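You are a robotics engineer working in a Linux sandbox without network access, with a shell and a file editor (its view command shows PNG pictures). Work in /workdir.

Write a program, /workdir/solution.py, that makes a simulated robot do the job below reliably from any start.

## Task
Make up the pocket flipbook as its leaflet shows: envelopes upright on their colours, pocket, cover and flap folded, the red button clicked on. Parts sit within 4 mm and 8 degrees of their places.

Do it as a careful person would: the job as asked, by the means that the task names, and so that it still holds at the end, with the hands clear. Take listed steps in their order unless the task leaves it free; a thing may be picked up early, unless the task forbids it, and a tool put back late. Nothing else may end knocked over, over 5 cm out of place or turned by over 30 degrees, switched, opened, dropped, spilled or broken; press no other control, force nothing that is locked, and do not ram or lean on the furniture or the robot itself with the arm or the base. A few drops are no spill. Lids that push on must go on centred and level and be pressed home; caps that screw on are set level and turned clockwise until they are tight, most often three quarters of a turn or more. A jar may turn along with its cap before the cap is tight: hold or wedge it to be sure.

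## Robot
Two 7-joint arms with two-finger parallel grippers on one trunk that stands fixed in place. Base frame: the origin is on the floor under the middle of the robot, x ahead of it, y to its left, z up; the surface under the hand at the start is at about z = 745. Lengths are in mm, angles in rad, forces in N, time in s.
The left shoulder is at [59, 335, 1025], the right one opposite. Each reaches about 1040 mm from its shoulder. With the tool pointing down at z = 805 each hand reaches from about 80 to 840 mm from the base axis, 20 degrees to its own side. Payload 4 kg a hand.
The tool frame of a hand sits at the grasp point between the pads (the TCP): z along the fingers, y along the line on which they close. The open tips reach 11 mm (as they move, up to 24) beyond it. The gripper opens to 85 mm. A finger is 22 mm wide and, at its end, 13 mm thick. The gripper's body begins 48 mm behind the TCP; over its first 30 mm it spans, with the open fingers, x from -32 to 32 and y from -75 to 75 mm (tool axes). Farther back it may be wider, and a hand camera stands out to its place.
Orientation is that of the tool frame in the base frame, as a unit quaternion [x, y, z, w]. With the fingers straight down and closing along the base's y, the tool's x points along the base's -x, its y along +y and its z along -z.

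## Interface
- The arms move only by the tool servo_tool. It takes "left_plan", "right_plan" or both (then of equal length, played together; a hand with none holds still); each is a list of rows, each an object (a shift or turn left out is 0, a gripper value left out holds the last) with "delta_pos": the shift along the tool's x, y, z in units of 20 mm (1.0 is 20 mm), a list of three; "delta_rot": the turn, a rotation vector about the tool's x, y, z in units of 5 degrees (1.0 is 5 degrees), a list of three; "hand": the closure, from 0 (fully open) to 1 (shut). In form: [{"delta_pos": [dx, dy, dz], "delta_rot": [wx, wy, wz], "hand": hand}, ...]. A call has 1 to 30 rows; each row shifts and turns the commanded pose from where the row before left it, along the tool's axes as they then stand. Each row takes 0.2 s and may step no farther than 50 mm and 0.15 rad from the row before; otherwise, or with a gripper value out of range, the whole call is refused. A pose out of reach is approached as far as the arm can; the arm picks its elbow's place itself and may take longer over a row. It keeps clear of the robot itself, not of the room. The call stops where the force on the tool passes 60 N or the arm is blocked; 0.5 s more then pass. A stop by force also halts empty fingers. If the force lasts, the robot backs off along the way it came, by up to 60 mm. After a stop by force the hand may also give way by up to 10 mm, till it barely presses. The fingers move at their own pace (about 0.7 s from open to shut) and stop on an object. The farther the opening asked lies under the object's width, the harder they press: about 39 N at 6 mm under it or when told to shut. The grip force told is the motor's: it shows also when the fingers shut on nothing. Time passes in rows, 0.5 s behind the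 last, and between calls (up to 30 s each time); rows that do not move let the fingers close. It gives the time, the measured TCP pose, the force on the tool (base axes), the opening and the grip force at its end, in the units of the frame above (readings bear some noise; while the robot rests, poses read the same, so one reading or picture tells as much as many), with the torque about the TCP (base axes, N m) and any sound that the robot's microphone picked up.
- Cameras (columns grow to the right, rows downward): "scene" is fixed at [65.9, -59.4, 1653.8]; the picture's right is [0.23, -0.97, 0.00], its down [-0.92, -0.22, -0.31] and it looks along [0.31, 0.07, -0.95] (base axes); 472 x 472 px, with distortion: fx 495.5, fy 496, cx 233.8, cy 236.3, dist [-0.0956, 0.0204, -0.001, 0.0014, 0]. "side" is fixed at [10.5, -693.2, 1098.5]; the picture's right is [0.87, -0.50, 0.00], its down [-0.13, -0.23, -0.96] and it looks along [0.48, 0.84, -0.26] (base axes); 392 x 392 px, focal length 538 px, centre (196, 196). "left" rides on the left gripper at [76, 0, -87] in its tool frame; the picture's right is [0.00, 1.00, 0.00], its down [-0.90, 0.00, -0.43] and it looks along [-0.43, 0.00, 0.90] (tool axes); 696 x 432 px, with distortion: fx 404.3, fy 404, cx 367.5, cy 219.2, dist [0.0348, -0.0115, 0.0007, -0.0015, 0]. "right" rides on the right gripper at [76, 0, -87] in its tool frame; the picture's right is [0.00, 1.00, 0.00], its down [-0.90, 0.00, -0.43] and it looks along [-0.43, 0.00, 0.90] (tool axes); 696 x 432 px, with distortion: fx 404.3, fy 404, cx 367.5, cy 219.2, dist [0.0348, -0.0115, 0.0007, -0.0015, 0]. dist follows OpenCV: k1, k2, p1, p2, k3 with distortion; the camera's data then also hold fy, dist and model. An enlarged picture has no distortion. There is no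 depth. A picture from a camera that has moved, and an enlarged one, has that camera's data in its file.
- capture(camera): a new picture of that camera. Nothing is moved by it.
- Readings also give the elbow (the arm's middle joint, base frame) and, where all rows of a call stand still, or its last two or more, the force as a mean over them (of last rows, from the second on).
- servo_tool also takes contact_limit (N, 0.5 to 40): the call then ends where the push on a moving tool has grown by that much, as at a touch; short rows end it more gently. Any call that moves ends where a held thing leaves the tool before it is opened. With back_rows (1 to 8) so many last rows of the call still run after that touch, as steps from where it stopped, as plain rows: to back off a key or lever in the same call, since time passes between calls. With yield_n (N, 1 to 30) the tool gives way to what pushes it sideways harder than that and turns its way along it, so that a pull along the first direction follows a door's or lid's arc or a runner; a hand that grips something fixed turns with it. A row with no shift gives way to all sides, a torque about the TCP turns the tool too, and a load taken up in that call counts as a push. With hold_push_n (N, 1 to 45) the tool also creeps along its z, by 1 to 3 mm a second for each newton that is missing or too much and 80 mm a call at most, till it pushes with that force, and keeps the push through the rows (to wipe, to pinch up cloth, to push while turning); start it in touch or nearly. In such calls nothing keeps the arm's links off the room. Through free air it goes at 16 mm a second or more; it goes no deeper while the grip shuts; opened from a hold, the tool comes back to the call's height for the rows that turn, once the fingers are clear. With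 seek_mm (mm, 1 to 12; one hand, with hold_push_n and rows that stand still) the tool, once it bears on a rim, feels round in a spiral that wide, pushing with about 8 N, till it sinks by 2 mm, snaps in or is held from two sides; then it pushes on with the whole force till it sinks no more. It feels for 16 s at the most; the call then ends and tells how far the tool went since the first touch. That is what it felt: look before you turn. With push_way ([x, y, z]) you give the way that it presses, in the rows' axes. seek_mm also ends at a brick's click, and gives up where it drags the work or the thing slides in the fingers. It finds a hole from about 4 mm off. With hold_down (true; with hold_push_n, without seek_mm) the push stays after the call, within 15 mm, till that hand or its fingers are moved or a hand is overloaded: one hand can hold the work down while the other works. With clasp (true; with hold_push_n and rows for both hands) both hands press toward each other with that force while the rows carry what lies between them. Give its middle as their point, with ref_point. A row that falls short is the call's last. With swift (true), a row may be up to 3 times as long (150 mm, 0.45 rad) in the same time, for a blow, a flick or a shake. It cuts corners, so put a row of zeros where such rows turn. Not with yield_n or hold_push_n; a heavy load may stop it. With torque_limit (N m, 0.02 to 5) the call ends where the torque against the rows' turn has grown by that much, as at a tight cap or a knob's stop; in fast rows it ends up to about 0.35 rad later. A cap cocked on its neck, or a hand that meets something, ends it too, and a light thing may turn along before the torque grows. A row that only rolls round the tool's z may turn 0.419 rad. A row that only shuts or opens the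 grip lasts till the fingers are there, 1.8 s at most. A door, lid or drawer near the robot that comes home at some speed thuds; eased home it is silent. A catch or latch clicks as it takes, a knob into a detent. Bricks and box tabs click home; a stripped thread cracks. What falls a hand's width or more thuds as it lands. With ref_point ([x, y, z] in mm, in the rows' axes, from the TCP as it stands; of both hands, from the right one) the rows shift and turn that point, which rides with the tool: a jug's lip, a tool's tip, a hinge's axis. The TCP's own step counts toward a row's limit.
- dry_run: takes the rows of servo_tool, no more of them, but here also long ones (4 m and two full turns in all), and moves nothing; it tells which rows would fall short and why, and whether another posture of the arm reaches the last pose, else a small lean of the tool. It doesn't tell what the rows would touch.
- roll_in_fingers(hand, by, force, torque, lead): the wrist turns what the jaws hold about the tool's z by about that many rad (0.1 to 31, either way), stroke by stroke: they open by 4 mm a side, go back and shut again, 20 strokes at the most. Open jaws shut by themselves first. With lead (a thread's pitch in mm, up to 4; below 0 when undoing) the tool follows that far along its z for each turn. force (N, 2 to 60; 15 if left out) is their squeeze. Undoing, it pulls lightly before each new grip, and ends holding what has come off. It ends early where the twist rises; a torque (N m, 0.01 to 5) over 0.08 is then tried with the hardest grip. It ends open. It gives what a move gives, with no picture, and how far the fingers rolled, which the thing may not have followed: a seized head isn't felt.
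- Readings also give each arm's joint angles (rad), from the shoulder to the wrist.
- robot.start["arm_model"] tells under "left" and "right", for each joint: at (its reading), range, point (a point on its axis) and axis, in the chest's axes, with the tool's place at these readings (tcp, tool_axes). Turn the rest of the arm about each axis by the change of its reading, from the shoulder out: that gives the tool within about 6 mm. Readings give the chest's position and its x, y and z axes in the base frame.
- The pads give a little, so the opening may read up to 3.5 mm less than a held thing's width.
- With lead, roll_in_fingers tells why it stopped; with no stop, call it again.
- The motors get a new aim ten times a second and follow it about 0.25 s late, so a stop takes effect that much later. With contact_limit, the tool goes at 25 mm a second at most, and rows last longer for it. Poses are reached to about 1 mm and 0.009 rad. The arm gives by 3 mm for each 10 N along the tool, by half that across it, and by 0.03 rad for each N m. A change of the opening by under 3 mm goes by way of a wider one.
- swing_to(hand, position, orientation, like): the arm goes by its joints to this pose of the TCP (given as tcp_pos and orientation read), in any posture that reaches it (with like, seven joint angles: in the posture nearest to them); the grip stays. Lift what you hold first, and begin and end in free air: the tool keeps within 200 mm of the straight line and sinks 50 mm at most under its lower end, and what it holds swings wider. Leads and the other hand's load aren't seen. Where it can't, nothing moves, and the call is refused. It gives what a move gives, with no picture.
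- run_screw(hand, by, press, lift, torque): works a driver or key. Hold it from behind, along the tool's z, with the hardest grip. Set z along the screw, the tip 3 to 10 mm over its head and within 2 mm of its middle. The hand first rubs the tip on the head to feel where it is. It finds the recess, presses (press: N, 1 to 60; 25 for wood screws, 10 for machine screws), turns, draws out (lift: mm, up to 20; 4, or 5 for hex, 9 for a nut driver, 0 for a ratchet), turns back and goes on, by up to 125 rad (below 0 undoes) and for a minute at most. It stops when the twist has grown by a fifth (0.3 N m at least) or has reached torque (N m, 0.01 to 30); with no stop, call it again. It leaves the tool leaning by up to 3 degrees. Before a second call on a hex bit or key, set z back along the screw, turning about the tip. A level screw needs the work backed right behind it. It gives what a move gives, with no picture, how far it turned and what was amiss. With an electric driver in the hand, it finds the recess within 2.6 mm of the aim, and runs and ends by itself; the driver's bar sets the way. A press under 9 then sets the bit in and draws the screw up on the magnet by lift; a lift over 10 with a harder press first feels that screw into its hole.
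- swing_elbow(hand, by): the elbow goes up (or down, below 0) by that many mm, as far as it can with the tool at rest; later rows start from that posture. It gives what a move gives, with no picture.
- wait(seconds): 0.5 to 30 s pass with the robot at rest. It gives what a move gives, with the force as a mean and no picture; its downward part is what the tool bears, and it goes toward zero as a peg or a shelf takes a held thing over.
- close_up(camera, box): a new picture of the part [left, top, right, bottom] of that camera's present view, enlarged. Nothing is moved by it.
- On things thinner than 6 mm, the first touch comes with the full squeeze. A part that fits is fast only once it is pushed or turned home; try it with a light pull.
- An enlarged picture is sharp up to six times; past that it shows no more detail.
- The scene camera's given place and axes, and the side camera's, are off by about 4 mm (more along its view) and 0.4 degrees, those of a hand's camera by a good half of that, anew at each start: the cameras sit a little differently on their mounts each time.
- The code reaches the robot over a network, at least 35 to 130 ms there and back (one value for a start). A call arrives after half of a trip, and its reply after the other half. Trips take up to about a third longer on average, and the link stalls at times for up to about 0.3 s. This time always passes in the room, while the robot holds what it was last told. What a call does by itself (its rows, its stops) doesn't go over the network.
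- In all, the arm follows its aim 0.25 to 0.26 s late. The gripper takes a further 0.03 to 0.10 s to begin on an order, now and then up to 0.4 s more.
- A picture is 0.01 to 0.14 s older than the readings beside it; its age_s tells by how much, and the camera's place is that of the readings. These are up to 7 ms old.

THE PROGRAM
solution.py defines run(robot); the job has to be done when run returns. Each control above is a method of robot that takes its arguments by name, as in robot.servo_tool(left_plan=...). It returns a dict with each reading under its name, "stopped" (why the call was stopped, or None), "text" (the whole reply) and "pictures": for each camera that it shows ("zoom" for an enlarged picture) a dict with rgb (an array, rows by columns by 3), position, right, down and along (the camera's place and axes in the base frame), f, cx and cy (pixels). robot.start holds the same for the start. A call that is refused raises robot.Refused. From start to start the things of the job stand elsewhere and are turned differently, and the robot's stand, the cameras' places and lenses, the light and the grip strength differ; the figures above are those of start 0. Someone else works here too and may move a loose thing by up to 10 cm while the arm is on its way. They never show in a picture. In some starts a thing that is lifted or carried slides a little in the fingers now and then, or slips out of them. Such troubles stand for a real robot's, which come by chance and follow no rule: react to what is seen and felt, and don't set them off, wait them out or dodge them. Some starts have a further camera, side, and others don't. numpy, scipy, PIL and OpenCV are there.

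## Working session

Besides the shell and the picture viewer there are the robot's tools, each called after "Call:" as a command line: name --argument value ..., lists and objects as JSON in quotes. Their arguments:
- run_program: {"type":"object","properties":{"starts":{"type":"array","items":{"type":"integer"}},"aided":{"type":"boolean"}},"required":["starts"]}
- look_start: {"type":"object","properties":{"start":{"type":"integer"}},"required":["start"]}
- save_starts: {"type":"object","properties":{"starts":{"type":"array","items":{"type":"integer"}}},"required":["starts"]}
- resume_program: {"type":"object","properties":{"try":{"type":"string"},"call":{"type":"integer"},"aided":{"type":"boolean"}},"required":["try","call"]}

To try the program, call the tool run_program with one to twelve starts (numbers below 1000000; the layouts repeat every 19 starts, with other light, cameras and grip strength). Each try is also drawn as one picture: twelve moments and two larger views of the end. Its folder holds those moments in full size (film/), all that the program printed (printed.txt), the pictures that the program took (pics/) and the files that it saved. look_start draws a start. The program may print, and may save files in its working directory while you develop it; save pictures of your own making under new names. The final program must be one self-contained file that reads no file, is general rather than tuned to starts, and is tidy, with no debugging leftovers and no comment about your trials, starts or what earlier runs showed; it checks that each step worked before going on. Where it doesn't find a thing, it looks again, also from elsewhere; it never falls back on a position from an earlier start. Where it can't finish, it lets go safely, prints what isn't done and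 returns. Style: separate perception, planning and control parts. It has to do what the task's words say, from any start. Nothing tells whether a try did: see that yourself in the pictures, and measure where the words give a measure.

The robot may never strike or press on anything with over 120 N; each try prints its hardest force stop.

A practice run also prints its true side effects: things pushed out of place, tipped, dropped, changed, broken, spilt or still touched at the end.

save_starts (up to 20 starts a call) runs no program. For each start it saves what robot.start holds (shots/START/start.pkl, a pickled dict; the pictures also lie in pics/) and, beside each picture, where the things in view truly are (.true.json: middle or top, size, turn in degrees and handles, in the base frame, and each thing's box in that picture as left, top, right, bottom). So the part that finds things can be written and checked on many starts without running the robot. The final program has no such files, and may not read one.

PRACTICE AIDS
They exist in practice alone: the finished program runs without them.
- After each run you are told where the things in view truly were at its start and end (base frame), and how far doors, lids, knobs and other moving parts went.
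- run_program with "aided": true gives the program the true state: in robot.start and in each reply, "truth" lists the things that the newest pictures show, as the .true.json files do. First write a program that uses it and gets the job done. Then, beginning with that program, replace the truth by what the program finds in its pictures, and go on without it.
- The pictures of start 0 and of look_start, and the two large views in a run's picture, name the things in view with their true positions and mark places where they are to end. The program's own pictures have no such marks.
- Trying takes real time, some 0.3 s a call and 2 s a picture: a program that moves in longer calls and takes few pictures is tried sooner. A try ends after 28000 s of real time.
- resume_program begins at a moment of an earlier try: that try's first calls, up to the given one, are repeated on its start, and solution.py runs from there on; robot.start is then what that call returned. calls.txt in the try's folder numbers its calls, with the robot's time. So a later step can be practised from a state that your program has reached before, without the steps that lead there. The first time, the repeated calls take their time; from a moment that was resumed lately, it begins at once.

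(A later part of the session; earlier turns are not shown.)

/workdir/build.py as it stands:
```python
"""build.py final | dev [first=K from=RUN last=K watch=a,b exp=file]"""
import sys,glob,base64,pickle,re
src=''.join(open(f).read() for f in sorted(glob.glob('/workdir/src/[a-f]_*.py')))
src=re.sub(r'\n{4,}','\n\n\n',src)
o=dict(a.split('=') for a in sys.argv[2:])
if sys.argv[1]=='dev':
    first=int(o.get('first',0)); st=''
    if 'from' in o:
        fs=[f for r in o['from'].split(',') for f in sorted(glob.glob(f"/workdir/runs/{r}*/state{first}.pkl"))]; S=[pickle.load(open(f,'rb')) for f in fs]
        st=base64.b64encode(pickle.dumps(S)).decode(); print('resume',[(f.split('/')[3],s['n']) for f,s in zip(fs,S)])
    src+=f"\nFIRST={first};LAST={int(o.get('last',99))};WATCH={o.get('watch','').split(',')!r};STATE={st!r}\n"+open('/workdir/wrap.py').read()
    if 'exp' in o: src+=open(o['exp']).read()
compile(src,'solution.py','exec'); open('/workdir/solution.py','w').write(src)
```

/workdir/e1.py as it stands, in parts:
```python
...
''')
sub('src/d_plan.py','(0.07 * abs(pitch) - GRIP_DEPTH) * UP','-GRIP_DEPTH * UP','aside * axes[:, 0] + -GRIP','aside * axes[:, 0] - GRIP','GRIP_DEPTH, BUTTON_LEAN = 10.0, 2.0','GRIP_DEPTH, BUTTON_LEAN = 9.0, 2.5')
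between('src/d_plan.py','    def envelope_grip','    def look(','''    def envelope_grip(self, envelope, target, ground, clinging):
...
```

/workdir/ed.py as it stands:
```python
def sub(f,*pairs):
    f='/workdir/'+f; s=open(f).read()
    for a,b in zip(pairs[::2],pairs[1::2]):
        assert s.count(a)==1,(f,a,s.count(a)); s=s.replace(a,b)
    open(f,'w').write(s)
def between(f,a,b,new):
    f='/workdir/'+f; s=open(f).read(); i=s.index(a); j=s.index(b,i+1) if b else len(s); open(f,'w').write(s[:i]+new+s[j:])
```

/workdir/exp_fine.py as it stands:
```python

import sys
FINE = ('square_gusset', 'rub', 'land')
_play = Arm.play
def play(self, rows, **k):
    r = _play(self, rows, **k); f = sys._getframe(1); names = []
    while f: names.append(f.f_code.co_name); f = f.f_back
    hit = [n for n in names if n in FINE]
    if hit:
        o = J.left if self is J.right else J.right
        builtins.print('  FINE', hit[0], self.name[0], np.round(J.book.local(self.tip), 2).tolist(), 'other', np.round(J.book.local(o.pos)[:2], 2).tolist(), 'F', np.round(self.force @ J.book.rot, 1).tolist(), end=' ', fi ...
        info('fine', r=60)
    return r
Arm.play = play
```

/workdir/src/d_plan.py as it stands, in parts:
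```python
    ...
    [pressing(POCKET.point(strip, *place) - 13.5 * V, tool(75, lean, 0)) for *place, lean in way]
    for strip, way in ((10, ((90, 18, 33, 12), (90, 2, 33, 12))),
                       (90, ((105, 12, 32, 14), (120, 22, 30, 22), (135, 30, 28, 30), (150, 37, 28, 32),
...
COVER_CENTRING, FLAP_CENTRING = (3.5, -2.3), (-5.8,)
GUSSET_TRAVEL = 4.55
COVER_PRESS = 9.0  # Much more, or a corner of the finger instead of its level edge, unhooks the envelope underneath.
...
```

Call:
run_program --starts '[154,155,156,157,158,159,160,161,162,163]'

```text
start 154: the program ran to its end; ended at 715 s after 334 calls; force stops 0; side effects: none; picture: runs/089_start154/film.png
truly, at the start (base frame, mm): scored flipbook middle [360.0, -34.0, 755.0], turned -102.0 degrees; hook-backed envelope middle [371.0, 179.0, 759.0], turned -90.0 degrees; hook-backed envelope middle [322.0, -186.0, 759.0], turned -90.0 degrees; hook-backed envelope middle [408.0, -186.0, 759.0], turned -90.0 degrees; hook-backed envelope middle [285.0, 180.0, 759.0], turned -90.0 degrees; closure button middle [268.0, -116.0, 751.0], turned 43.0 degrees; tall fir half middle [531.0, 310.0, 797.0], turned -90.0 degrees; pocket flipbook leaflet middle [570.0, -16.0, 878.0], turned -95.0 degrees; window wall middle [469.0, 330.0, 780.0], turned -90.0 degrees; snowy roof middle [372.0, 298.0, 775.0], turned -90.0 degrees; gable wall middle [531.0, 394.0, 806.0], turned -90.0 degrees; scored flipbook cover middle [379.0, 58.0, 751.0], turned to 6.9 degrees (shut 90.0, open 0.0); envelope rest middle [328.0, 179.0, 751.0], turned 0.0 degrees; short fir half middle [469.0, 414.0, 785.0], turned -90.0 degrees; scored flipbook spine middle [370.0, 13.0, 746.0], turned to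 -0.0 degrees (shut 90.0, open 0.0); envelope rest middle [365.0, -186.0, 751.0], turned 0.0 degrees
truly, at the end (base frame, mm): scored flipbook middle [363.0, -36.0, 755.0], turned -97.0 degrees; hook-backed envelope middle [394.0, -38.0, 753.0], turned 83.0 degrees; hook-backed envelope middle [335.0, -30.0, 753.0], turned 83.0 degrees; hook-backed envelope middle [394.0, -40.0, 748.0], turned -98.0 degrees; hook-backed envelope middle [333.0, -32.0, 748.0], turned -98.0 degrees; closure button middle [360.0, -55.0, 764.0], turned 37.0 degrees; door wall middle [469.0, 498.0, 796.0], turned -90.0 degrees; short fir half middle [469.0, 414.0, 785.0], turned -90.0 degrees; snowy roof middle [372.0, 298.0, 775.0], turned -90.0 degrees; village base middle [300.0, 530.0, 754.0], turned -90.0 degrees; window wall middle [469.0, 330.0, 780.0], turned -90.0 degrees; gable wall middle [531.0, 394.0, 806.0], turned -90.0 degrees; battery tea light middle [270.0, 305.0, 763.0], turned -90.0 degrees; window wall middle [469.0, 582.0, 790.0], turned -90.0 degrees; window wall middle [531.0, 478.0, 790.0], turned -90.0 degrees; tall fir half middle [531.0, 310.0, 797.0], turned -90.0 degrees
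truly, parts that move: scored flipbook cover turns from 90 (shut) to 0 (open) degrees: 6.9 at the start, 2.8 to 96.9 on the way, 92.3 at the end; scored flipbook spine turns from 90 (shut) to 0 (open) degrees: -0 at the start, -3.2 to 99.9 on the way, 87.3 at the end; scored flipbook gusset turns from 90 (shut) to 0 (open) degrees: -0 at the start, -0 to 91.4 on the way, 84.6 at the end; scored flipbook wing turns from 90 (shut) to 0 (open) degrees: -0 at the start, -2 to 104.3 on the way, 88.1 at the end; scored flipbook pocket turns from 90 (shut) to 0 (open) degrees: 20 at the start, 13.4 to 95.6 on the way, 94.1 at the end; scored flipbook closure flap turns from 90 (shut) to 0 (open) degrees: 22 at the start, -0.2 to 93.3 on the way, 91 at the end
The flipbook is made up.

start 155: the program ran to its end; ended at 613 s after 309 calls; force stops 0; side effects: none; picture: runs/089_start155/film.png
truly, at the start (base frame, mm): scored flipbook middle [452.0, -33.0, 755.0], turned -86.0 degrees; hook-backed envelope middle [480.0, 137.0, 759.0], turned -80.0 degrees; hook-backed envelope middle [407.0, -233.0, 759.0], turned -90.0 degrees; hook-backed envelope middle [493.0, -233.0, 759.0], turned -90.0 degrees; hook-backed envelope middle [395.0, 122.0, 759.0], turned -80.0 degrees; closure button middle [461.0, -136.0, 751.0], turned -157.0 degrees; envelope rest middle [450.0, -233.0, 751.0], turned 0.0 degrees; pocket flipbook leaflet middle [668.0, -84.0, 878.0], turned -90.0 degrees; scored flipbook closure flap middle [458.0, -104.0, 752.0], turned to 22.0 degrees (shut 90.0, open 0.0); snowy roof middle [472.0, 248.0, 775.0], turned -90.0 degrees; envelope rest middle [438.0, 129.0, 751.0], turned 10.0 degrees; scored flipbook cover middle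 [446.0, 60.0, 751.0], turned to 6.9 degrees (shut 90.0, open 0.0); scored flipbook wing middle [456.0, -82.0, 746.0], turned to -0.0 degrees (shut 90.0, open 0.0); scored flipbook spine middle [449.0, 14.0, 746.0], turned to -0.0 degrees (shut 90.0, open 0.0); battery tea light middle [370.0, 255.0, 763.0], turned -90.0 degrees; window wall middle [569.0, 280.0, 780.0], turned -90.0 degrees
truly, at the end (base frame, mm): scored flipbook middle [455.0, -65.0, 755.0], turned -85.0 degrees; hook-backed envelope middle [487.0, -59.0, 753.0], turned 95.0 degrees; hook-backed envelope middle [425.0, -64.0, 753.0], turned 95.0 degrees; hook-backed envelope middle [486.0, -62.0, 748.0], turned -86.0 degrees; hook-backed envelope middle [424.0, -67.0, 748.0], turned -86.0 degrees; closure button middle [456.0, -84.0, 764.0], turned 86.0 degrees; village base middle [400.0, 480.0, 754.0], turned -90.0 degrees; battery tea light middle [370.0, 255.0, 763.0], turned -90.0 degrees; door wall middle [569.0, 448.0, 796.0], turned -90.0 degrees; snowy roof middle [472.0, 248.0, 775.0], turned -90.0 degrees; short fir half middle [569.0, 364.0, 785.0], turned -90.0 degrees; window wall middle [569.0, 532.0, 790.0], turned -90.0 degrees; envelope rest middle [450.0, -233.0, 751.0], turned 0.0 degrees; window wall middle [569.0, 280.0, 780.0], turned -90.0 degrees; window wall middle [631.0, 428.0, 790.0], turned -90.0 degrees; gable wall middle [631.0, 344.0, 806.0], turned -90.0 degrees
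truly, parts that move: scored flipbook closure flap turns from 90 (shut) to 0 (open) degrees: 22 at the start, -0.1 to 94 on the way, 91.6 at the end; scored flipbook cover turns from 90 (shut) to 0 (open) degrees: 6.9 at the start, 2.9 to 94.1 on the way, 89.9 at the end; scored flipbook wing turns from 90 (shut) to 0 (open) degrees: -0 at the start, -1.8 to 104.8 on the way, 87.5 at the end; scored flipbook spine turns from 90 (shut) to 0 (open) degrees: -0 at the start, -3.1 to 99.9 on the way, 89.8 at the end; scored flipbook gusset turns from 90 (shut) to 0 (open) degrees: -0 at the start, -0 to 89.6 on the way, 85.1 at the end; scored flipbook pocket turns from 90 (shut) to 0 (open) degrees: 20 at the start, 19.8 to 98.6 on the way, 93.7 at the end
The flipbook is made up.

start 156: the program ran to its end; ended at 564 s after 305 calls; force stops 0; side effects: none; picture: runs/089_start156/film.png
truly, at the start (base frame, mm): scored flipbook middle [521.0, -45.0, 755.0], turned -111.0 degrees; hook-backed envelope middle [748.0, 43.0, 759.0], turned -132.0 degrees; hook-backed envelope middle [397.0, -134.0, 759.0], turned -134.0 degrees; hook-backed envelope middle [459.0, -194.0, 759.0], turned -134.0 degrees; hook-backed envelope middle [684.0, 101.0, 759.0], turned -132.0 degrees; closure button middle [407.0, -9.0, 751.0], turned 132.0 degrees; pocket flipbook leaflet middle [744.0, -286.0, 878.0], turned -134.0 degrees; scored flipbook cover middle [554.0, 42.0, 751.0], turned to 6.9 degrees (shut 90.0, open 0.0); envelope rest middle [428.0, -164.0, 751.0], turned -44.0 degrees; scored flipbook closure flap middle [496.0, -111.0, 752.0], turned to 22.0 degrees (shut 90.0, open 0.0); scored flipbook spine middle [538.0, -1.0, 746.0],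 turned to -0.0 degrees (shut 90.0, open 0.0); battery tea light middle [689.0, 237.0, 763.0], turned -135.0 degrees; scored flipbook wing middle [504.0, -91.0, 746.0], turned to -0.0 degrees (shut 90.0, open 0.0); scored flipbook gusset middle [462.0, -23.0, 746.0], turned to -0.0 degrees (shut 90.0, open 0.0); scored flipbook pocket middle [443.0, -28.0, 751.0], turned to 20.0 degrees (shut 90.0, open 0.0); snowy roof middle [757.0, 160.0, 775.0], turned -135.0 degrees
truly, at the end (base frame, mm): scored flipbook middle [520.0, -48.0, 755.0], turned -111.0 degrees; hook-backed envelope middle [549.0, -56.0, 753.0], turned 69.0 degrees; hook-backed envelope middle [493.0, -36.0, 753.0], turned 69.0 degrees; hook-backed envelope middle [549.0, -59.0, 748.0], turned -112.0 degrees; hook-backed envelope middle [490.0, -36.0, 748.0], turned -111.0 degrees; closure button middle [513.0, -65.0, 764.0], turned 101.0 degrees; envelope rest middle [428.0, -164.0, 751.0], turned -44.0 degrees
truly, parts that move: scored flipbook cover turns from 90 (shut) to 0 (open) degrees: 6.9 at the start, 2.9 to 95.7 on the way, 92.9 at the end; scored flipbook closure flap turns from 90 (shut) to 0 (open) degrees: 22 at the start, -0.1 to 90.4 on the way, 87.2 at the end; scored flipbook spine turns from 90 (shut) to 0 (open) degrees: -0 at the start, -3.2 to 99.9 on the way, 86.7 at the end; scored flipbook wing turns from 90 (shut) to 0 (open) degrees: -0 at the start, -1.9 to 104.9 on the way, 91.8 at the end; scored flipbook gusset turns from 90 (shut) to 0 (open) degrees: -0 at the start, -0 to 85.6 on the way, 79.6 at the end; scored flipbook pocket turns from 90 (shut) to 0 (open) degrees: 20 at the start, 19.6 to 100.5 on the way, 99 at the end
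The flipbook is made up.

start 157: the program ran to its end; ended at 540 s after 291 calls; force stops 0; side effects: none; picture: runs/089_start157/film.png
truly, at the start (base frame, mm): scored flipbook middle [381.0, -38.0, 755.0], turned -96.0 degrees; hook-backed envelope middle [412.0, 212.0, 759.0], turned -87.0 degrees; hook-backed envelope middle [297.0, -158.0, 759.0], turned -106.0 degrees; hook-backed envelope middle [379.0, -182.0, 759.0], turned -106.0 degrees; hook-backed envelope middle [326.0, 207.0, 759.0], turned -87.0 degrees; closure button middle [276.0, 118.0, 751.0], turned 149.0 degrees; pocket flipbook leaflet middle [608.0, 22.0, 878.0], turned -77.0 degrees; scored flipbook closure flap middle [374.0, -108.0, 752.0], turned to 22.0 degrees (shut 90.0, open 0.0); envelope rest middle [338.0, -170.0, 751.0], turned -16.0 degrees; scored flipbook wing middle [376.0, -86.0, 746.0], turned to -0.0 degrees (shut 90.0, open 0.0); envelope rest middle [369.0, 210.0, 751.0], turned 3.0 degrees; snowy roof middle [372.0, 298.0, 775.0], turned -90.0 degrees; window wall middle [469.0, 330.0, 780.0], turned -90.0 degrees; tall fir half middle [531.0, 310.0, 797.0], turned -90.0 degrees; scored flipbook cover middle [391.0, 55.0, 751.0], turned to 6.9 degrees (shut 90.0, open 0.0); scored flipbook spine middle [386.0, 9.0, 746.0], turned to -0.0 degrees (shut 90.0, open 0.0)
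truly, at the end (base frame, mm): scored flipbook middle [382.0, -28.0, 755.0], turned -97.0 degrees; hook-backed envelope middle [415.0, -30.0, 753.0], turned 84.0 degrees; hook-backed envelope middle [351.0, -22.0, 753.0], turned 83.0 degrees; hook-backed envelope middle [413.0, -30.0, 748.0], turned -97.0 degrees; hook-backed envelope middle [352.0, -25.0, 748.0], turned -97.0 degrees; closure button middle [379.0, -46.0, 764.0], turned 98.0 degrees; door wall middle [469.0, 498.0, 796.0], turned -90.0 degrees; short fir half middle [469.0, 414.0, 785.0], turned -90.0 degrees; snowy roof middle [372.0, 298.0, 775.0], turned -90.0 degrees; village base middle [300.0, 530.0, 754.0], turned -90.0 degrees; window wall middle [469.0, 330.0, 780.0], turned -90.0 degrees; battery tea light middle [270.0, 305.0, 763.0], turned -90.0 degrees; gable wall middle [531.0, 394.0, 806.0], turned -90.0 degrees; window wall middle [469.0, 582.0, 790.0], turned -90.0 degrees; window wall middle [531.0, 478.0, 790.0], turned -90.0 degrees; tall fir half middle [531.0, 310.0, 797.0], turned -90.0 degrees
truly, parts that move: scored flipbook closure flap turns from 90 (shut) to 0 (open) degrees: 22 at the start, -0.2 to 93.9 on the way, 91.2 at the end; scored flipbook wing turns from 90 (shut) to 0 (open) degrees: -0 at the start, -2 to 102.7 on the way, 87.9 at the end; scored flipbook cover turns from 90 (shut) to 0 (open) degrees: 6.9 at the start, 2.9 to 98.3 on the way, 90.1 at the end; scored flipbook spine turns from 90 (shut) to 0 (open) degrees: -0 at the start, -3.2 to 99.9 on the way, 89.6 at the end; scored flipbook gusset turns from 90 (shut) to 0 (open) degrees: -0 at the start, -0 to 88.1 on the way, 79.7 at the end; scored flipbook pocket turns from 90 (shut) to 0 (open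) degrees: 20 at the start, 16.6 to 100.3 on the way, 98.9 at the end
The flipbook is made up.

start 158: the program ran to its end; ended at 593 s after 320 calls; force stops 0; side effects: none; picture: runs/089_start158/film.png
truly, at the start (base frame, mm): scored flipbook middle [456.0, 78.0, 755.0], turned -67.0 degrees; hook-backed envelope middle [435.0, 290.0, 759.0], turned -93.0 degrees; hook-backed envelope middle [393.0, -70.0, 759.0], turned -85.0 degrees; hook-backed envelope middle [478.0, -63.0, 759.0], turned -85.0 degrees; hook-backed envelope middle [349.0, 294.0, 759.0], turned -93.0 degrees; closure button middle [369.0, -135.0, 751.0], turned 19.0 degrees; envelope rest middle [435.0, -66.0, 751.0], turned 5.0 degrees; scored flipbook closure flap middle [483.0, 13.0, 752.0], turned to 22.0 degrees (shut 90.0, open 0.0); scored flipbook wing middle [475.0, 33.0, 746.0], turned to -0.0 degrees (shut 90.0, open 0.0); scored flipbook pocket middle [388.0, 37.0, 751.0], turned to 20.0 degrees (shut 90.0, open 0.0); scored flipbook gusset middle [399.0, 54.0, 746.0], turned to -0.0 degrees (shut 90.0, open 0.0); snowy roof middle [422.0, 398.0, 775.0], turned -90.0 degrees; envelope rest middle [392.0, 292.0, 751.0], turned -3.0 degrees; window wall middle [519.0, 430.0, 780.0], turned -90.0 degrees; pocket flipbook leaflet middle [714.0, 133.0, 878.0], turned -92.0 degrees; tall fir half middle [581.0, 410.0, 797.0], turned -90.0 degrees
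truly, at the end (base frame, mm): scored flipbook middle [456.0, 79.0, 755.0], turned -67.0 degrees; hook-backed envelope middle [485.0, 94.0, 753.0], turned 113.0 degrees; hook-backed envelope middle [428.0, 68.0, 753.0], turned 113.0 degrees; hook-backed envelope middle [484.0, 92.0, 748.0], turned -67.0 degrees; hook-backed envelope middle [428.0, 66.0, 748.0], turned -68.0 degrees; closure button middle [464.0, 61.0, 764.0], turned 11.0 degrees; snowy roof middle [422.0, 398.0, 775.0], turned -90.0 degrees; battery tea light middle [320.0, 405.0, 763.0], turned -90.0 degrees; window wall middle [519.0, 430.0, 780.0], turned -90.0 degrees; envelope rest middle [392.0, 292.0, 751.0], turned -3.0 degrees; short fir half middle [519.0, 514.0, 785.0], turned -90.0 degrees; village base middle [350.0, 630.0, 754.0], turned -90.0 degrees; gable wall middle [581.0, 494.0, 806.0], turned -90.0 degrees; door wall middle [519.0, 598.0, 796.0], turned -90.0 degrees; tall fir half middle [581.0, 410.0, 797.0], turned -90.0 degrees; window wall middle [581.0, 578.0, 790.0], turned -90.0 degrees
truly, parts that move: scored flipbook closure flap turns from 90 (shut) to 0 (open) degrees: 22 at the start, -0.2 to 94.7 on the way, 92.7 at the end; scored flipbook wing turns from 90 (shut) to 0 (open) degrees: -0 at the start, -1.8 to 104.8 on the way, 86.4 at the end; scored flipbook pocket turns from 90 (shut) to 0 (open) degrees: 20 at the start, 20 to 100.8 on the way, 92.8 at the end; scored flipbook gusset turns from 90 (shut) to 0 (open) degrees: -0 at the start, -0 to 92.4 on the way, 86 at the end; scored flipbook spine turns from 90 (shut) to 0 (open) degrees: -0 at the start, -3.2 to 99.9 on the way, 85.2 at the end; scored flipbook cover turns from 90 (shut) to 0 (open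) degrees: 6.9 at the start, 2.9 to 98.2 on the way, 94.5 at the end
The flipbook is made up.

start 159: the program ran to its end; ended at 526 s after 295 calls; force stops 0; side effects: none; picture: runs/089_start159/film.png
truly, at the start (base frame, mm): scored flipbook middle [372.0, 70.0, 755.0], turned -110.0 degrees; hook-backed envelope middle [348.0, 257.0, 759.0], turned -77.0 degrees; hook-backed envelope middle [298.0, -104.0, 759.0], turned -111.0 degrees; hook-backed envelope middle [378.0, -135.0, 759.0], turned -111.0 degrees; hook-backed envelope middle [265.0, 237.0, 759.0], turned -77.0 degrees; closure button middle [504.0, -164.0, 751.0], turned -15.0 degrees; gable wall middle [531.0, 444.0, 806.0], turned -90.0 degrees; tall fir half middle [531.0, 360.0, 797.0], turned -90.0 degrees; pocket flipbook leaflet middle [661.0, 51.0, 878.0], turned -89.0 degrees; window wall middle [469.0, 380.0, 780.0], turned -90.0 degrees; short fir half middle [469.0, 464.0, 785.0], turned -90.0 degrees; window wall middle [531.0, 528.0, 790.0], turned -90.0 degrees; snowy roof middle [372.0, 348.0, 775.0], turned -90.0 degrees; envelope rest middle [338.0, -120.0, 751.0], turned -21.0 degrees; door wall middle [469.0, 548.0, 796.0], turned -90.0 degrees; scored flipbook closure flap middle [348.0, 4.0, 752.0], turned to 22.0 degrees (shut 90.0, open 0.0)
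truly, at the end (base frame, mm): scored flipbook middle [372.0, 68.0, 755.0], turned -111.0 degrees; hook-backed envelope middle [402.0, 60.0, 753.0], turned 69.0 degrees; hook-backed envelope middle [344.0, 80.0, 753.0], turned 70.0 degrees; hook-backed envelope middle [399.0, 56.0, 748.0], turned -111.0 degrees; hook-backed envelope middle [344.0, 78.0, 748.0], turned -111.0 degrees; closure button middle [365.0, 50.0, 764.0], turned 10.0 degrees; snowy roof middle [372.0, 348.0, 775.0], turned -90.0 degrees; short fir half middle [469.0, 464.0, 785.0], turned -90.0 degrees; window wall middle [469.0, 380.0, 780.0], turned -90.0 degrees; battery tea light middle [270.0, 355.0, 763.0], turned -90.0 degrees; door wall middle [469.0, 548.0, 796.0], turned -90.0 degrees; gable wall middle [531.0, 444.0, 806.0], turned -90.0 degrees; village base middle [300.0, 580.0, 754.0], turned -90.0 degrees; tall fir half middle [531.0, 360.0, 797.0], turned -90.0 degrees; window wall middle [531.0, 528.0, 790.0], turned -90.0 degrees; envelope rest middle [307.0, 247.0, 751.0], turned 13.0 degrees
truly, parts that move: scored flipbook closure flap turns from 90 (shut) to 0 (open) degrees: 22 at the start, -0.2 to 90 on the way, 87.9 at the end; scored flipbook spine turns from 90 (shut) to 0 (open) degrees: -0 at the start, -3.2 to 99.9 on the way, 83.5 at the end; scored flipbook cover turns from 90 (shut) to 0 (open) degrees: 6.9 at the start, 2.9 to 98.2 on the way, 96.1 at the end; scored flipbook gusset turns from 90 (shut) to 0 (open) degrees: -0 at the start, -0 to 85.1 on the way, 79.1 at the end; scored flipbook wing turns from 90 (shut) to 0 (open) degrees: -0 at the start, -1.8 to 107.8 on the way, 91.1 at the end; scored flipbook pocket turns from 90 (shut) to 0 (open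) degrees: 20 at the start, 20 to 101.6 on the way, 99.5 at the end
The flipbook is made up.

start 160: the program ran to its end; ended at 707 s after 333 calls; force stops 0; side effects: none; picture: runs/089_start160/film.png
truly, at the start (base frame, mm): scored flipbook middle [342.0, -61.0, 755.0], turned -105.0 degrees; hook-backed envelope middle [364.0, 118.0, 759.0], turned -103.0 degrees; hook-backed envelope middle [304.0, -247.0, 759.0], turned -89.0 degrees; hook-backed envelope middle [390.0, -245.0, 759.0], turned -89.0 degrees; hook-backed envelope middle [280.0, 137.0, 759.0], turned -103.0 degrees; closure button middle [303.0, -178.0, 751.0], turned -86.0 degrees; tall fir half middle [531.0, 260.0, 797.0], turned -90.0 degrees; pocket flipbook leaflet middle [636.0, -39.0, 878.0], turned -86.0 degrees; window wall middle [469.0, 280.0, 780.0], turned -90.0 degrees; gable wall middle [531.0, 344.0, 806.0], turned -90.0 degrees; snowy roof middle [372.0, 248.0, 775.0], turned -90.0 degrees; scored flipbook cover middle [366.0, 29.0, 751.0], turned to 6.9 degrees (shut 90.0, open 0.0); envelope rest middle [322.0, 128.0, 751.0], turned -13.0 degrees; short fir half middle [469.0, 364.0, 785.0], turned -90.0 degrees; envelope rest middle [347.0, -246.0, 751.0], turned 1.0 degrees; scored flipbook spine middle [354.0, -15.0, 746.0], turned to -0.0 degrees (shut 90.0, open 0.0)
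truly, at the end (base frame, mm): scored flipbook middle [380.0, -61.0, 755.0], turned -97.0 degrees; hook-backed envelope middle [412.0, -63.0, 753.0], turned 82.0 degrees; hook-backed envelope middle [350.0, -55.0, 753.0], turned 83.0 degrees; hook-backed envelope middle [412.0, -65.0, 748.0], turned -98.0 degrees; hook-backed envelope middle [350.0, -56.0, 748.0], turned -97.0 degrees; closure button middle [377.0, -80.0, 764.0], turned -47.0 degrees; door wall middle [469.0, 448.0, 796.0], turned -90.0 degrees; village base middle [300.0, 480.0, 754.0], turned -90.0 degrees; short fir half middle [469.0, 364.0, 785.0], turned -90.0 degrees; window wall middle [469.0, 532.0, 790.0], turned -90.0 degrees; window wall middle [531.0, 428.0, 790.0], turned -90.0 degrees; gable wall middle [531.0, 344.0, 806.0], turned -90.0 degrees; snowy roof middle [372.0, 248.0, 775.0], turned -90.0 degrees; window wall middle [469.0, 280.0, 780.0], turned -90.0 degrees; gable wall middle [531.0, 512.0, 796.0], turned -90.0 degrees; card holder middle [500.0, 480.0, 752.0], turned -90.0 degrees
truly, parts that move: scored flipbook cover turns from 90 (shut) to 0 (open) degrees: 6.9 at the start, 2.8 to 98 on the way, 93.6 at the end; scored flipbook spine turns from 90 (shut) to 0 (open) degrees: -0 at the start, -3.2 to 99.9 on the way, 86 at the end; scored flipbook gusset turns from 90 (shut) to 0 (open) degrees: -0 at the start, -0 to 85.8 on the way, 80.4 at the end; scored flipbook pocket turns from 90 (shut) to 0 (open) degrees: 20 at the start, 19.3 to 99.5 on the way, 98.2 at the end; scored flipbook wing turns from 90 (shut) to 0 (open) degrees: -0 at the start, -2 to 102.5 on the way, 86.3 at the end; scored flipbook closure flap turns from 90 (shut) to 0 (open) degrees: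 22 at the start, -0.3 to 94.5 on the way, 92.7 at the end
The flipbook is made up.

start 161: the program ran to its end; ended at 554 s after 293 calls; force stops 0; side effects: none; picture: runs/089_start161/film.png
truly, at the start (base frame, mm): scored flipbook middle [387.0, 105.0, 755.0], turned -99.0 degrees; hook-backed envelope middle [419.0, 290.0, 759.0], turned -99.0 degrees; hook-backed envelope middle [325.0, -104.0, 759.0], turned -74.0 degrees; hook-backed envelope middle [408.0, -80.0, 759.0], turned -74.0 degrees; hook-backed envelope middle [334.0, 304.0, 759.0], turned -99.0 degrees; closure button middle [489.0, 64.0, 751.0], turned -100.0 degrees; window wall middle [519.0, 430.0, 780.0], turned -90.0 degrees; snowy roof middle [422.0, 398.0, 775.0], turned -90.0 degrees; gable wall middle [581.0, 494.0, 806.0], turned -90.0 degrees; short fir half middle [519.0, 514.0, 785.0], turned -90.0 degrees; tall fir half middle [581.0, 410.0, 797.0], turned -90.0 degrees; envelope rest middle [366.0, -92.0, 751.0], turned 16.0 degrees; door wall middle [519.0, 598.0, 796.0], turned -90.0 degrees; window wall middle [581.0, 578.0, 790.0], turned -90.0 degrees; scored flipbook closure flap middle [376.0, 35.0, 752.0], turned to 22.0 degrees (shut 90.0, open 0.0); battery tea light middle [320.0, 405.0, 763.0], turned -90.0 degrees
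truly, at the end (base frame, mm): scored flipbook middle [384.0, 95.0, 755.0], turned -98.0 degrees; hook-backed envelope middle [415.0, 94.0, 753.0], turned 82.0 degrees; hook-backed envelope middle [354.0, 102.0, 753.0], turned 82.0 degrees; hook-backed envelope middle [416.0, 91.0, 748.0], turned -99.0 degrees; hook-backed envelope middle [354.0, 100.0, 748.0], turned -98.0 degrees; closure button middle [381.0, 76.0, 764.0], turned -64.0 degrees; snowy roof middle [422.0, 398.0, 775.0], turned -90.0 degrees; battery tea light middle [320.0, 405.0, 763.0], turned -90.0 degrees; window wall middle [519.0, 430.0, 780.0], turned -90.0 degrees; envelope rest middle [376.0, 297.0, 751.0], turned -9.0 degrees; short fir half middle [519.0, 514.0, 785.0], turned -90.0 degrees; village base middle [350.0, 630.0, 754.0], turned -90.0 degrees; gable wall middle [581.0, 494.0, 806.0], turned -90.0 degrees; door wall middle [519.0, 598.0, 796.0], turned -90.0 degrees; tall fir half middle [581.0, 410.0, 797.0], turned -90.0 degrees; window wall middle [581.0, 578.0, 790.0], turned -90.0 degrees
truly, parts that move: scored flipbook closure flap turns from 90 (shut) to 0 (open) degrees: 22 at the start, -0.1 to 88.5 on the way, 86.8 at the end; scored flipbook wing turns from 90 (shut) to 0 (open) degrees: -0 at the start, -1.8 to 106.9 on the way, 92.2 at the end; scored flipbook cover turns from 90 (shut) to 0 (open) degrees: 6.9 at the start, 0 to 98.2 on the way, 95.2 at the end; scored flipbook spine turns from 90 (shut) to 0 (open) degrees: -0 at the start, -2.7 to 99.9 on the way, 84.4 at the end; scored flipbook gusset turns from 90 (shut) to 0 (open) degrees: -0 at the start, -0 to 91.1 on the way, 87.9 at the end; scored flipbook pocket turns from 90 (shut) to 0 (open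) degrees: 20 at the start, 14.5 to 94.5 on the way, 90.8 at the end
The flipbook is made up.

start 162: the program ran to its end; ended at 553 s after 281 calls; force stops 0; side effects: none; picture: runs/089_start162/film.png
truly, at the start (base frame, mm): scored flipbook middle [428.0, 43.0, 755.0], turned -67.0 degrees; hook-backed envelope middle [527.0, 235.0, 759.0], turned -103.0 degrees; hook-backed envelope middle [409.0, -123.0, 759.0], turned -86.0 degrees; hook-backed envelope middle [495.0, -117.0, 759.0], turned -86.0 degrees; hook-backed envelope middle [443.0, 255.0, 759.0], turned -103.0 degrees; closure button middle [338.0, -78.0, 751.0], turned -162.0 degrees; envelope rest middle [452.0, -120.0, 751.0], turned 4.0 degrees; pocket flipbook leaflet middle [707.0, 24.0, 878.0], turned -95.0 degrees; scored flipbook closure flap middle [455.0, -22.0, 752.0], turned to 22.0 degrees (shut 90.0, open 0.0); snowy roof middle [472.0, 348.0, 775.0], turned -90.0 degrees; scored flipbook wing middle [447.0, -2.0, 746.0], turned to -0.0 degrees (shut 90.0, open 0.0); window wall middle [569.0, 380.0, 780.0], turned -90.0 degrees; envelope rest middle [485.0, 245.0, 751.0], turned -13.0 degrees; battery tea light middle [370.0, 355.0, 763.0], turned -90.0 degrees; tall fir half middle [631.0, 360.0, 797.0], turned -90.0 degrees; scored flipbook pocket middle [360.0, 3.0, 751.0], turned to 20.0 degrees (shut 90.0, open 0.0)
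truly, at the end (base frame, mm): scored flipbook middle [427.0, 39.0, 755.0], turned -67.0 degrees; hook-backed envelope middle [456.0, 54.0, 753.0], turned 113.0 degrees; hook-backed envelope middle [400.0, 28.0, 753.0], turned 113.0 degrees; hook-backed envelope middle [457.0, 53.0, 748.0], turned -67.0 degrees; hook-backed envelope middle [399.0, 27.0, 748.0], turned -68.0 degrees; closure button middle [435.0, 22.0, 764.0], turned -171.0 degrees; battery tea light middle [370.0, 355.0, 763.0], turned -90.0 degrees; snowy roof middle [472.0, 348.0, 775.0], turned -90.0 degrees; village base middle [400.0, 580.0, 754.0], turned -90.0 degrees; short fir half middle [569.0, 464.0, 785.0], turned -90.0 degrees; window wall middle [569.0, 380.0, 780.0], turned -90.0 degrees; door wall middle [569.0, 548.0, 796.0], turned -90.0 degrees; envelope rest middle [485.0, 245.0, 751.0], turned -13.0 degrees; gable wall middle [631.0, 444.0, 806.0], turned -90.0 degrees; tall fir half middle [631.0, 360.0, 797.0], turned -90.0 degrees; window wall middle [631.0, 528.0, 790.0], turned -90.0 degrees
truly, parts that move: scored flipbook closure flap turns from 90 (shut) to 0 (open) degrees: 22 at the start, -0.2 to 93.8 on the way, 91.2 at the end; scored flipbook wing turns from 90 (shut) to 0 (open) degrees: -0 at the start, -2 to 98 on the way, 87.9 at the end; scored flipbook pocket turns from 90 (shut) to 0 (open) degrees: 20 at the start, 5.6 to 94.2 on the way, 70.9 at the end; scored flipbook spine turns from 90 (shut) to 0 (open) degrees: -0 at the start, -3.2 to 99.9 on the way, 96.1 at the end; scored flipbook cover turns from 90 (shut) to 0 (open) degrees: 6.9 at the start, 2.8 to 94.3 on the way, 83.5 at the end; scored flipbook gusset turns from 90 (shut) to 0 (open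) degrees: -0 at the start, -0 to 114.7 on the way, 107.6 at the end
The flipbook is made up.

start 163: the program ran to its end; ended at 576 s after 297 calls; force stops 0; side effects: none; picture: runs/089_start163/film.png
truly, at the start (base frame, mm): scored flipbook middle [373.0, -65.0, 755.0], turned -92.0 degrees; hook-backed envelope middle [446.0, 160.0, 759.0], turned -91.0 degrees; hook-backed envelope middle [263.0, -203.0, 759.0], turned -93.0 degrees; hook-backed envelope middle [349.0, -208.0, 759.0], turned -93.0 degrees; hook-backed envelope middle [360.0, 162.0, 759.0], turned -91.0 degrees; closure button middle [480.0, 88.0, 751.0], turned -111.0 degrees; scored flipbook closure flap middle [370.0, -135.0, 752.0], turned to 22.0 degrees (shut 90.0, open 0.0); envelope rest middle [403.0, 161.0, 751.0], turned -1.0 degrees; scored flipbook wing middle [371.0, -113.0, 746.0], turned to -0.0 degrees (shut 90.0, open 0.0); envelope rest middle [306.0, -206.0, 751.0], turned -3.0 degrees; snowy roof middle [372.0, 298.0, 775.0], turned -90.0 degrees; tall fir half middle [531.0, 310.0, 797.0], turned -90.0 degrees; window wall middle [469.0, 330.0, 780.0], turned -90.0 degrees; scored flipbook cover middle [375.0, 29.0, 751.0], turned to 6.9 degrees (shut 90.0, open 0.0); pocket flipbook leaflet middle [658.0, 9.0, 878.0], turned -76.0 degrees; gable wall middle [531.0, 394.0, 806.0], turned -90.0 degrees
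truly, at the end (base frame, mm): scored flipbook middle [372.0, -49.0, 755.0], turned -93.0 degrees; hook-backed envelope middle [403.0, -47.0, 753.0], turned 87.0 degrees; hook-backed envelope middle [344.0, -46.0, 753.0], turned 87.0 degrees; hook-backed envelope middle [405.0, -50.0, 748.0], turned -93.0 degrees; hook-backed envelope middle [343.0, -48.0, 748.0], turned -93.0 degrees; closure button middle [372.0, -68.0, 764.0], turned -68.0 degrees; door wall middle [469.0, 498.0, 796.0], turned -90.0 degrees; short fir half middle [469.0, 414.0, 785.0], turned -90.0 degrees; snowy roof middle [372.0, 298.0, 775.0], turned -90.0 degrees; village base middle [300.0, 530.0, 754.0], turned -90.0 degrees; window wall middle [469.0, 330.0, 780.0], turned -90.0 degrees; battery tea light middle [270.0, 305.0, 763.0], turned -90.0 degrees; gable wall middle [531.0, 394.0, 806.0], turned -90.0 degrees; window wall middle [469.0, 582.0, 790.0], turned -90.0 degrees; window wall middle [531.0, 478.0, 790.0], turned -90.0 degrees; tall fir half middle [531.0, 310.0, 797.0], turned -90.0 degrees
truly, parts that move: scored flipbook closure flap turns from 90 (shut) to 0 (open) degrees: 22 at the start, -0.2 to 88.2 on the way, 85.3 at the end; scored flipbook wing turns from 90 (shut) to 0 (open) degrees: -0 at the start, -1.9 to 109 on the way, 93.7 at the end; scored flipbook cover turns from 90 (shut) to 0 (open) degrees: 6.9 at the start, 2.8 to 96.2 on the way, 95.1 at the end; scored flipbook spine turns from 90 (shut) to 0 (open) degrees: -0 at the start, -3.2 to 99.9 on the way, 84.6 at the end; scored flipbook gusset turns from 90 (shut) to 0 (open) degrees: -0 at the start, -0 to 92 on the way, 89.4 at the end; scored flipbook pocket turns from 90 (shut) to 0 (open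) degrees: 20 at the start, 13.7 to 93.1 on the way, 89.3 at the end
The flipbook is made up.
```

```bash
cd /workdir; cp -r src old/src_089; ls runs/089_start162 runs/089_start162/film | head -40; tail -3 runs/089_start162/calls.txt | cut -c1-200; cat runs/089_start162/printed.txt
```

```text
runs/089_start162:
calls.txt
film
film.png
pics
printed.txt
solution.py

runs/089_start162/film:
00_0s.png
01_30s.png
02_74s.png
03_94s.png
04_122s.png
05_154s.png
06_183s.png
07_230s.png
08_284s.png
09_353s.png
10_443s.png
11_553s.png
279 548.4 s swing_to
280 548.5 s capture
281 553.3 s swing_to
The flipbook is made up.
```

View /workdir/runs/089_start162/film.png

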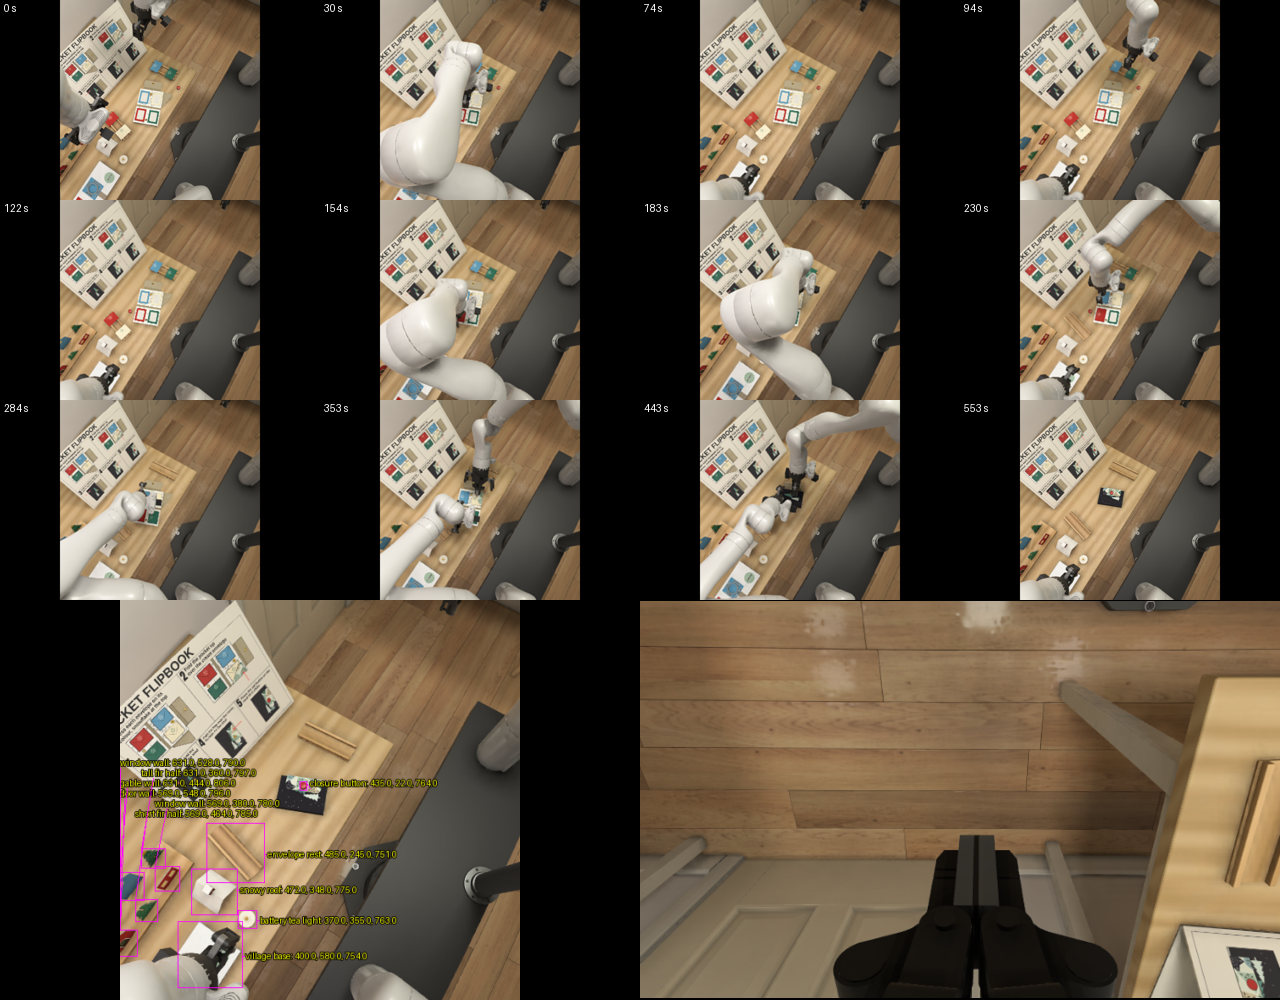

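```bash
cd /workdir && cat > t26.py <<'EOF'
from ed import *
sub('src/d_plan.py','((90, 18, 33, 12), (90, 2, 33, 12))','((104, 18, 33, 12), (90, 2, 33, 12))','GUSSET_TRAVEL = 4.55','GUSSET_TRAVEL = 5.0')
EOF
python t26.py; sed -i "s/^FINE = .*/FINE = ('sweep_pocket',)/" exp_fine.py; python build.py dev exp=exp_fine.py; cat fine.sh
```

```text
for f in /workdir/runs/$1*/log.txt; do echo $f | cut -d/ -f4; grep -E "FINE ($2)|# done|FAILED" $f | sed 's/  */ /g; s/ (r.*//; s/, /,/g; s/ FINE//; s/# fine//'; done
```

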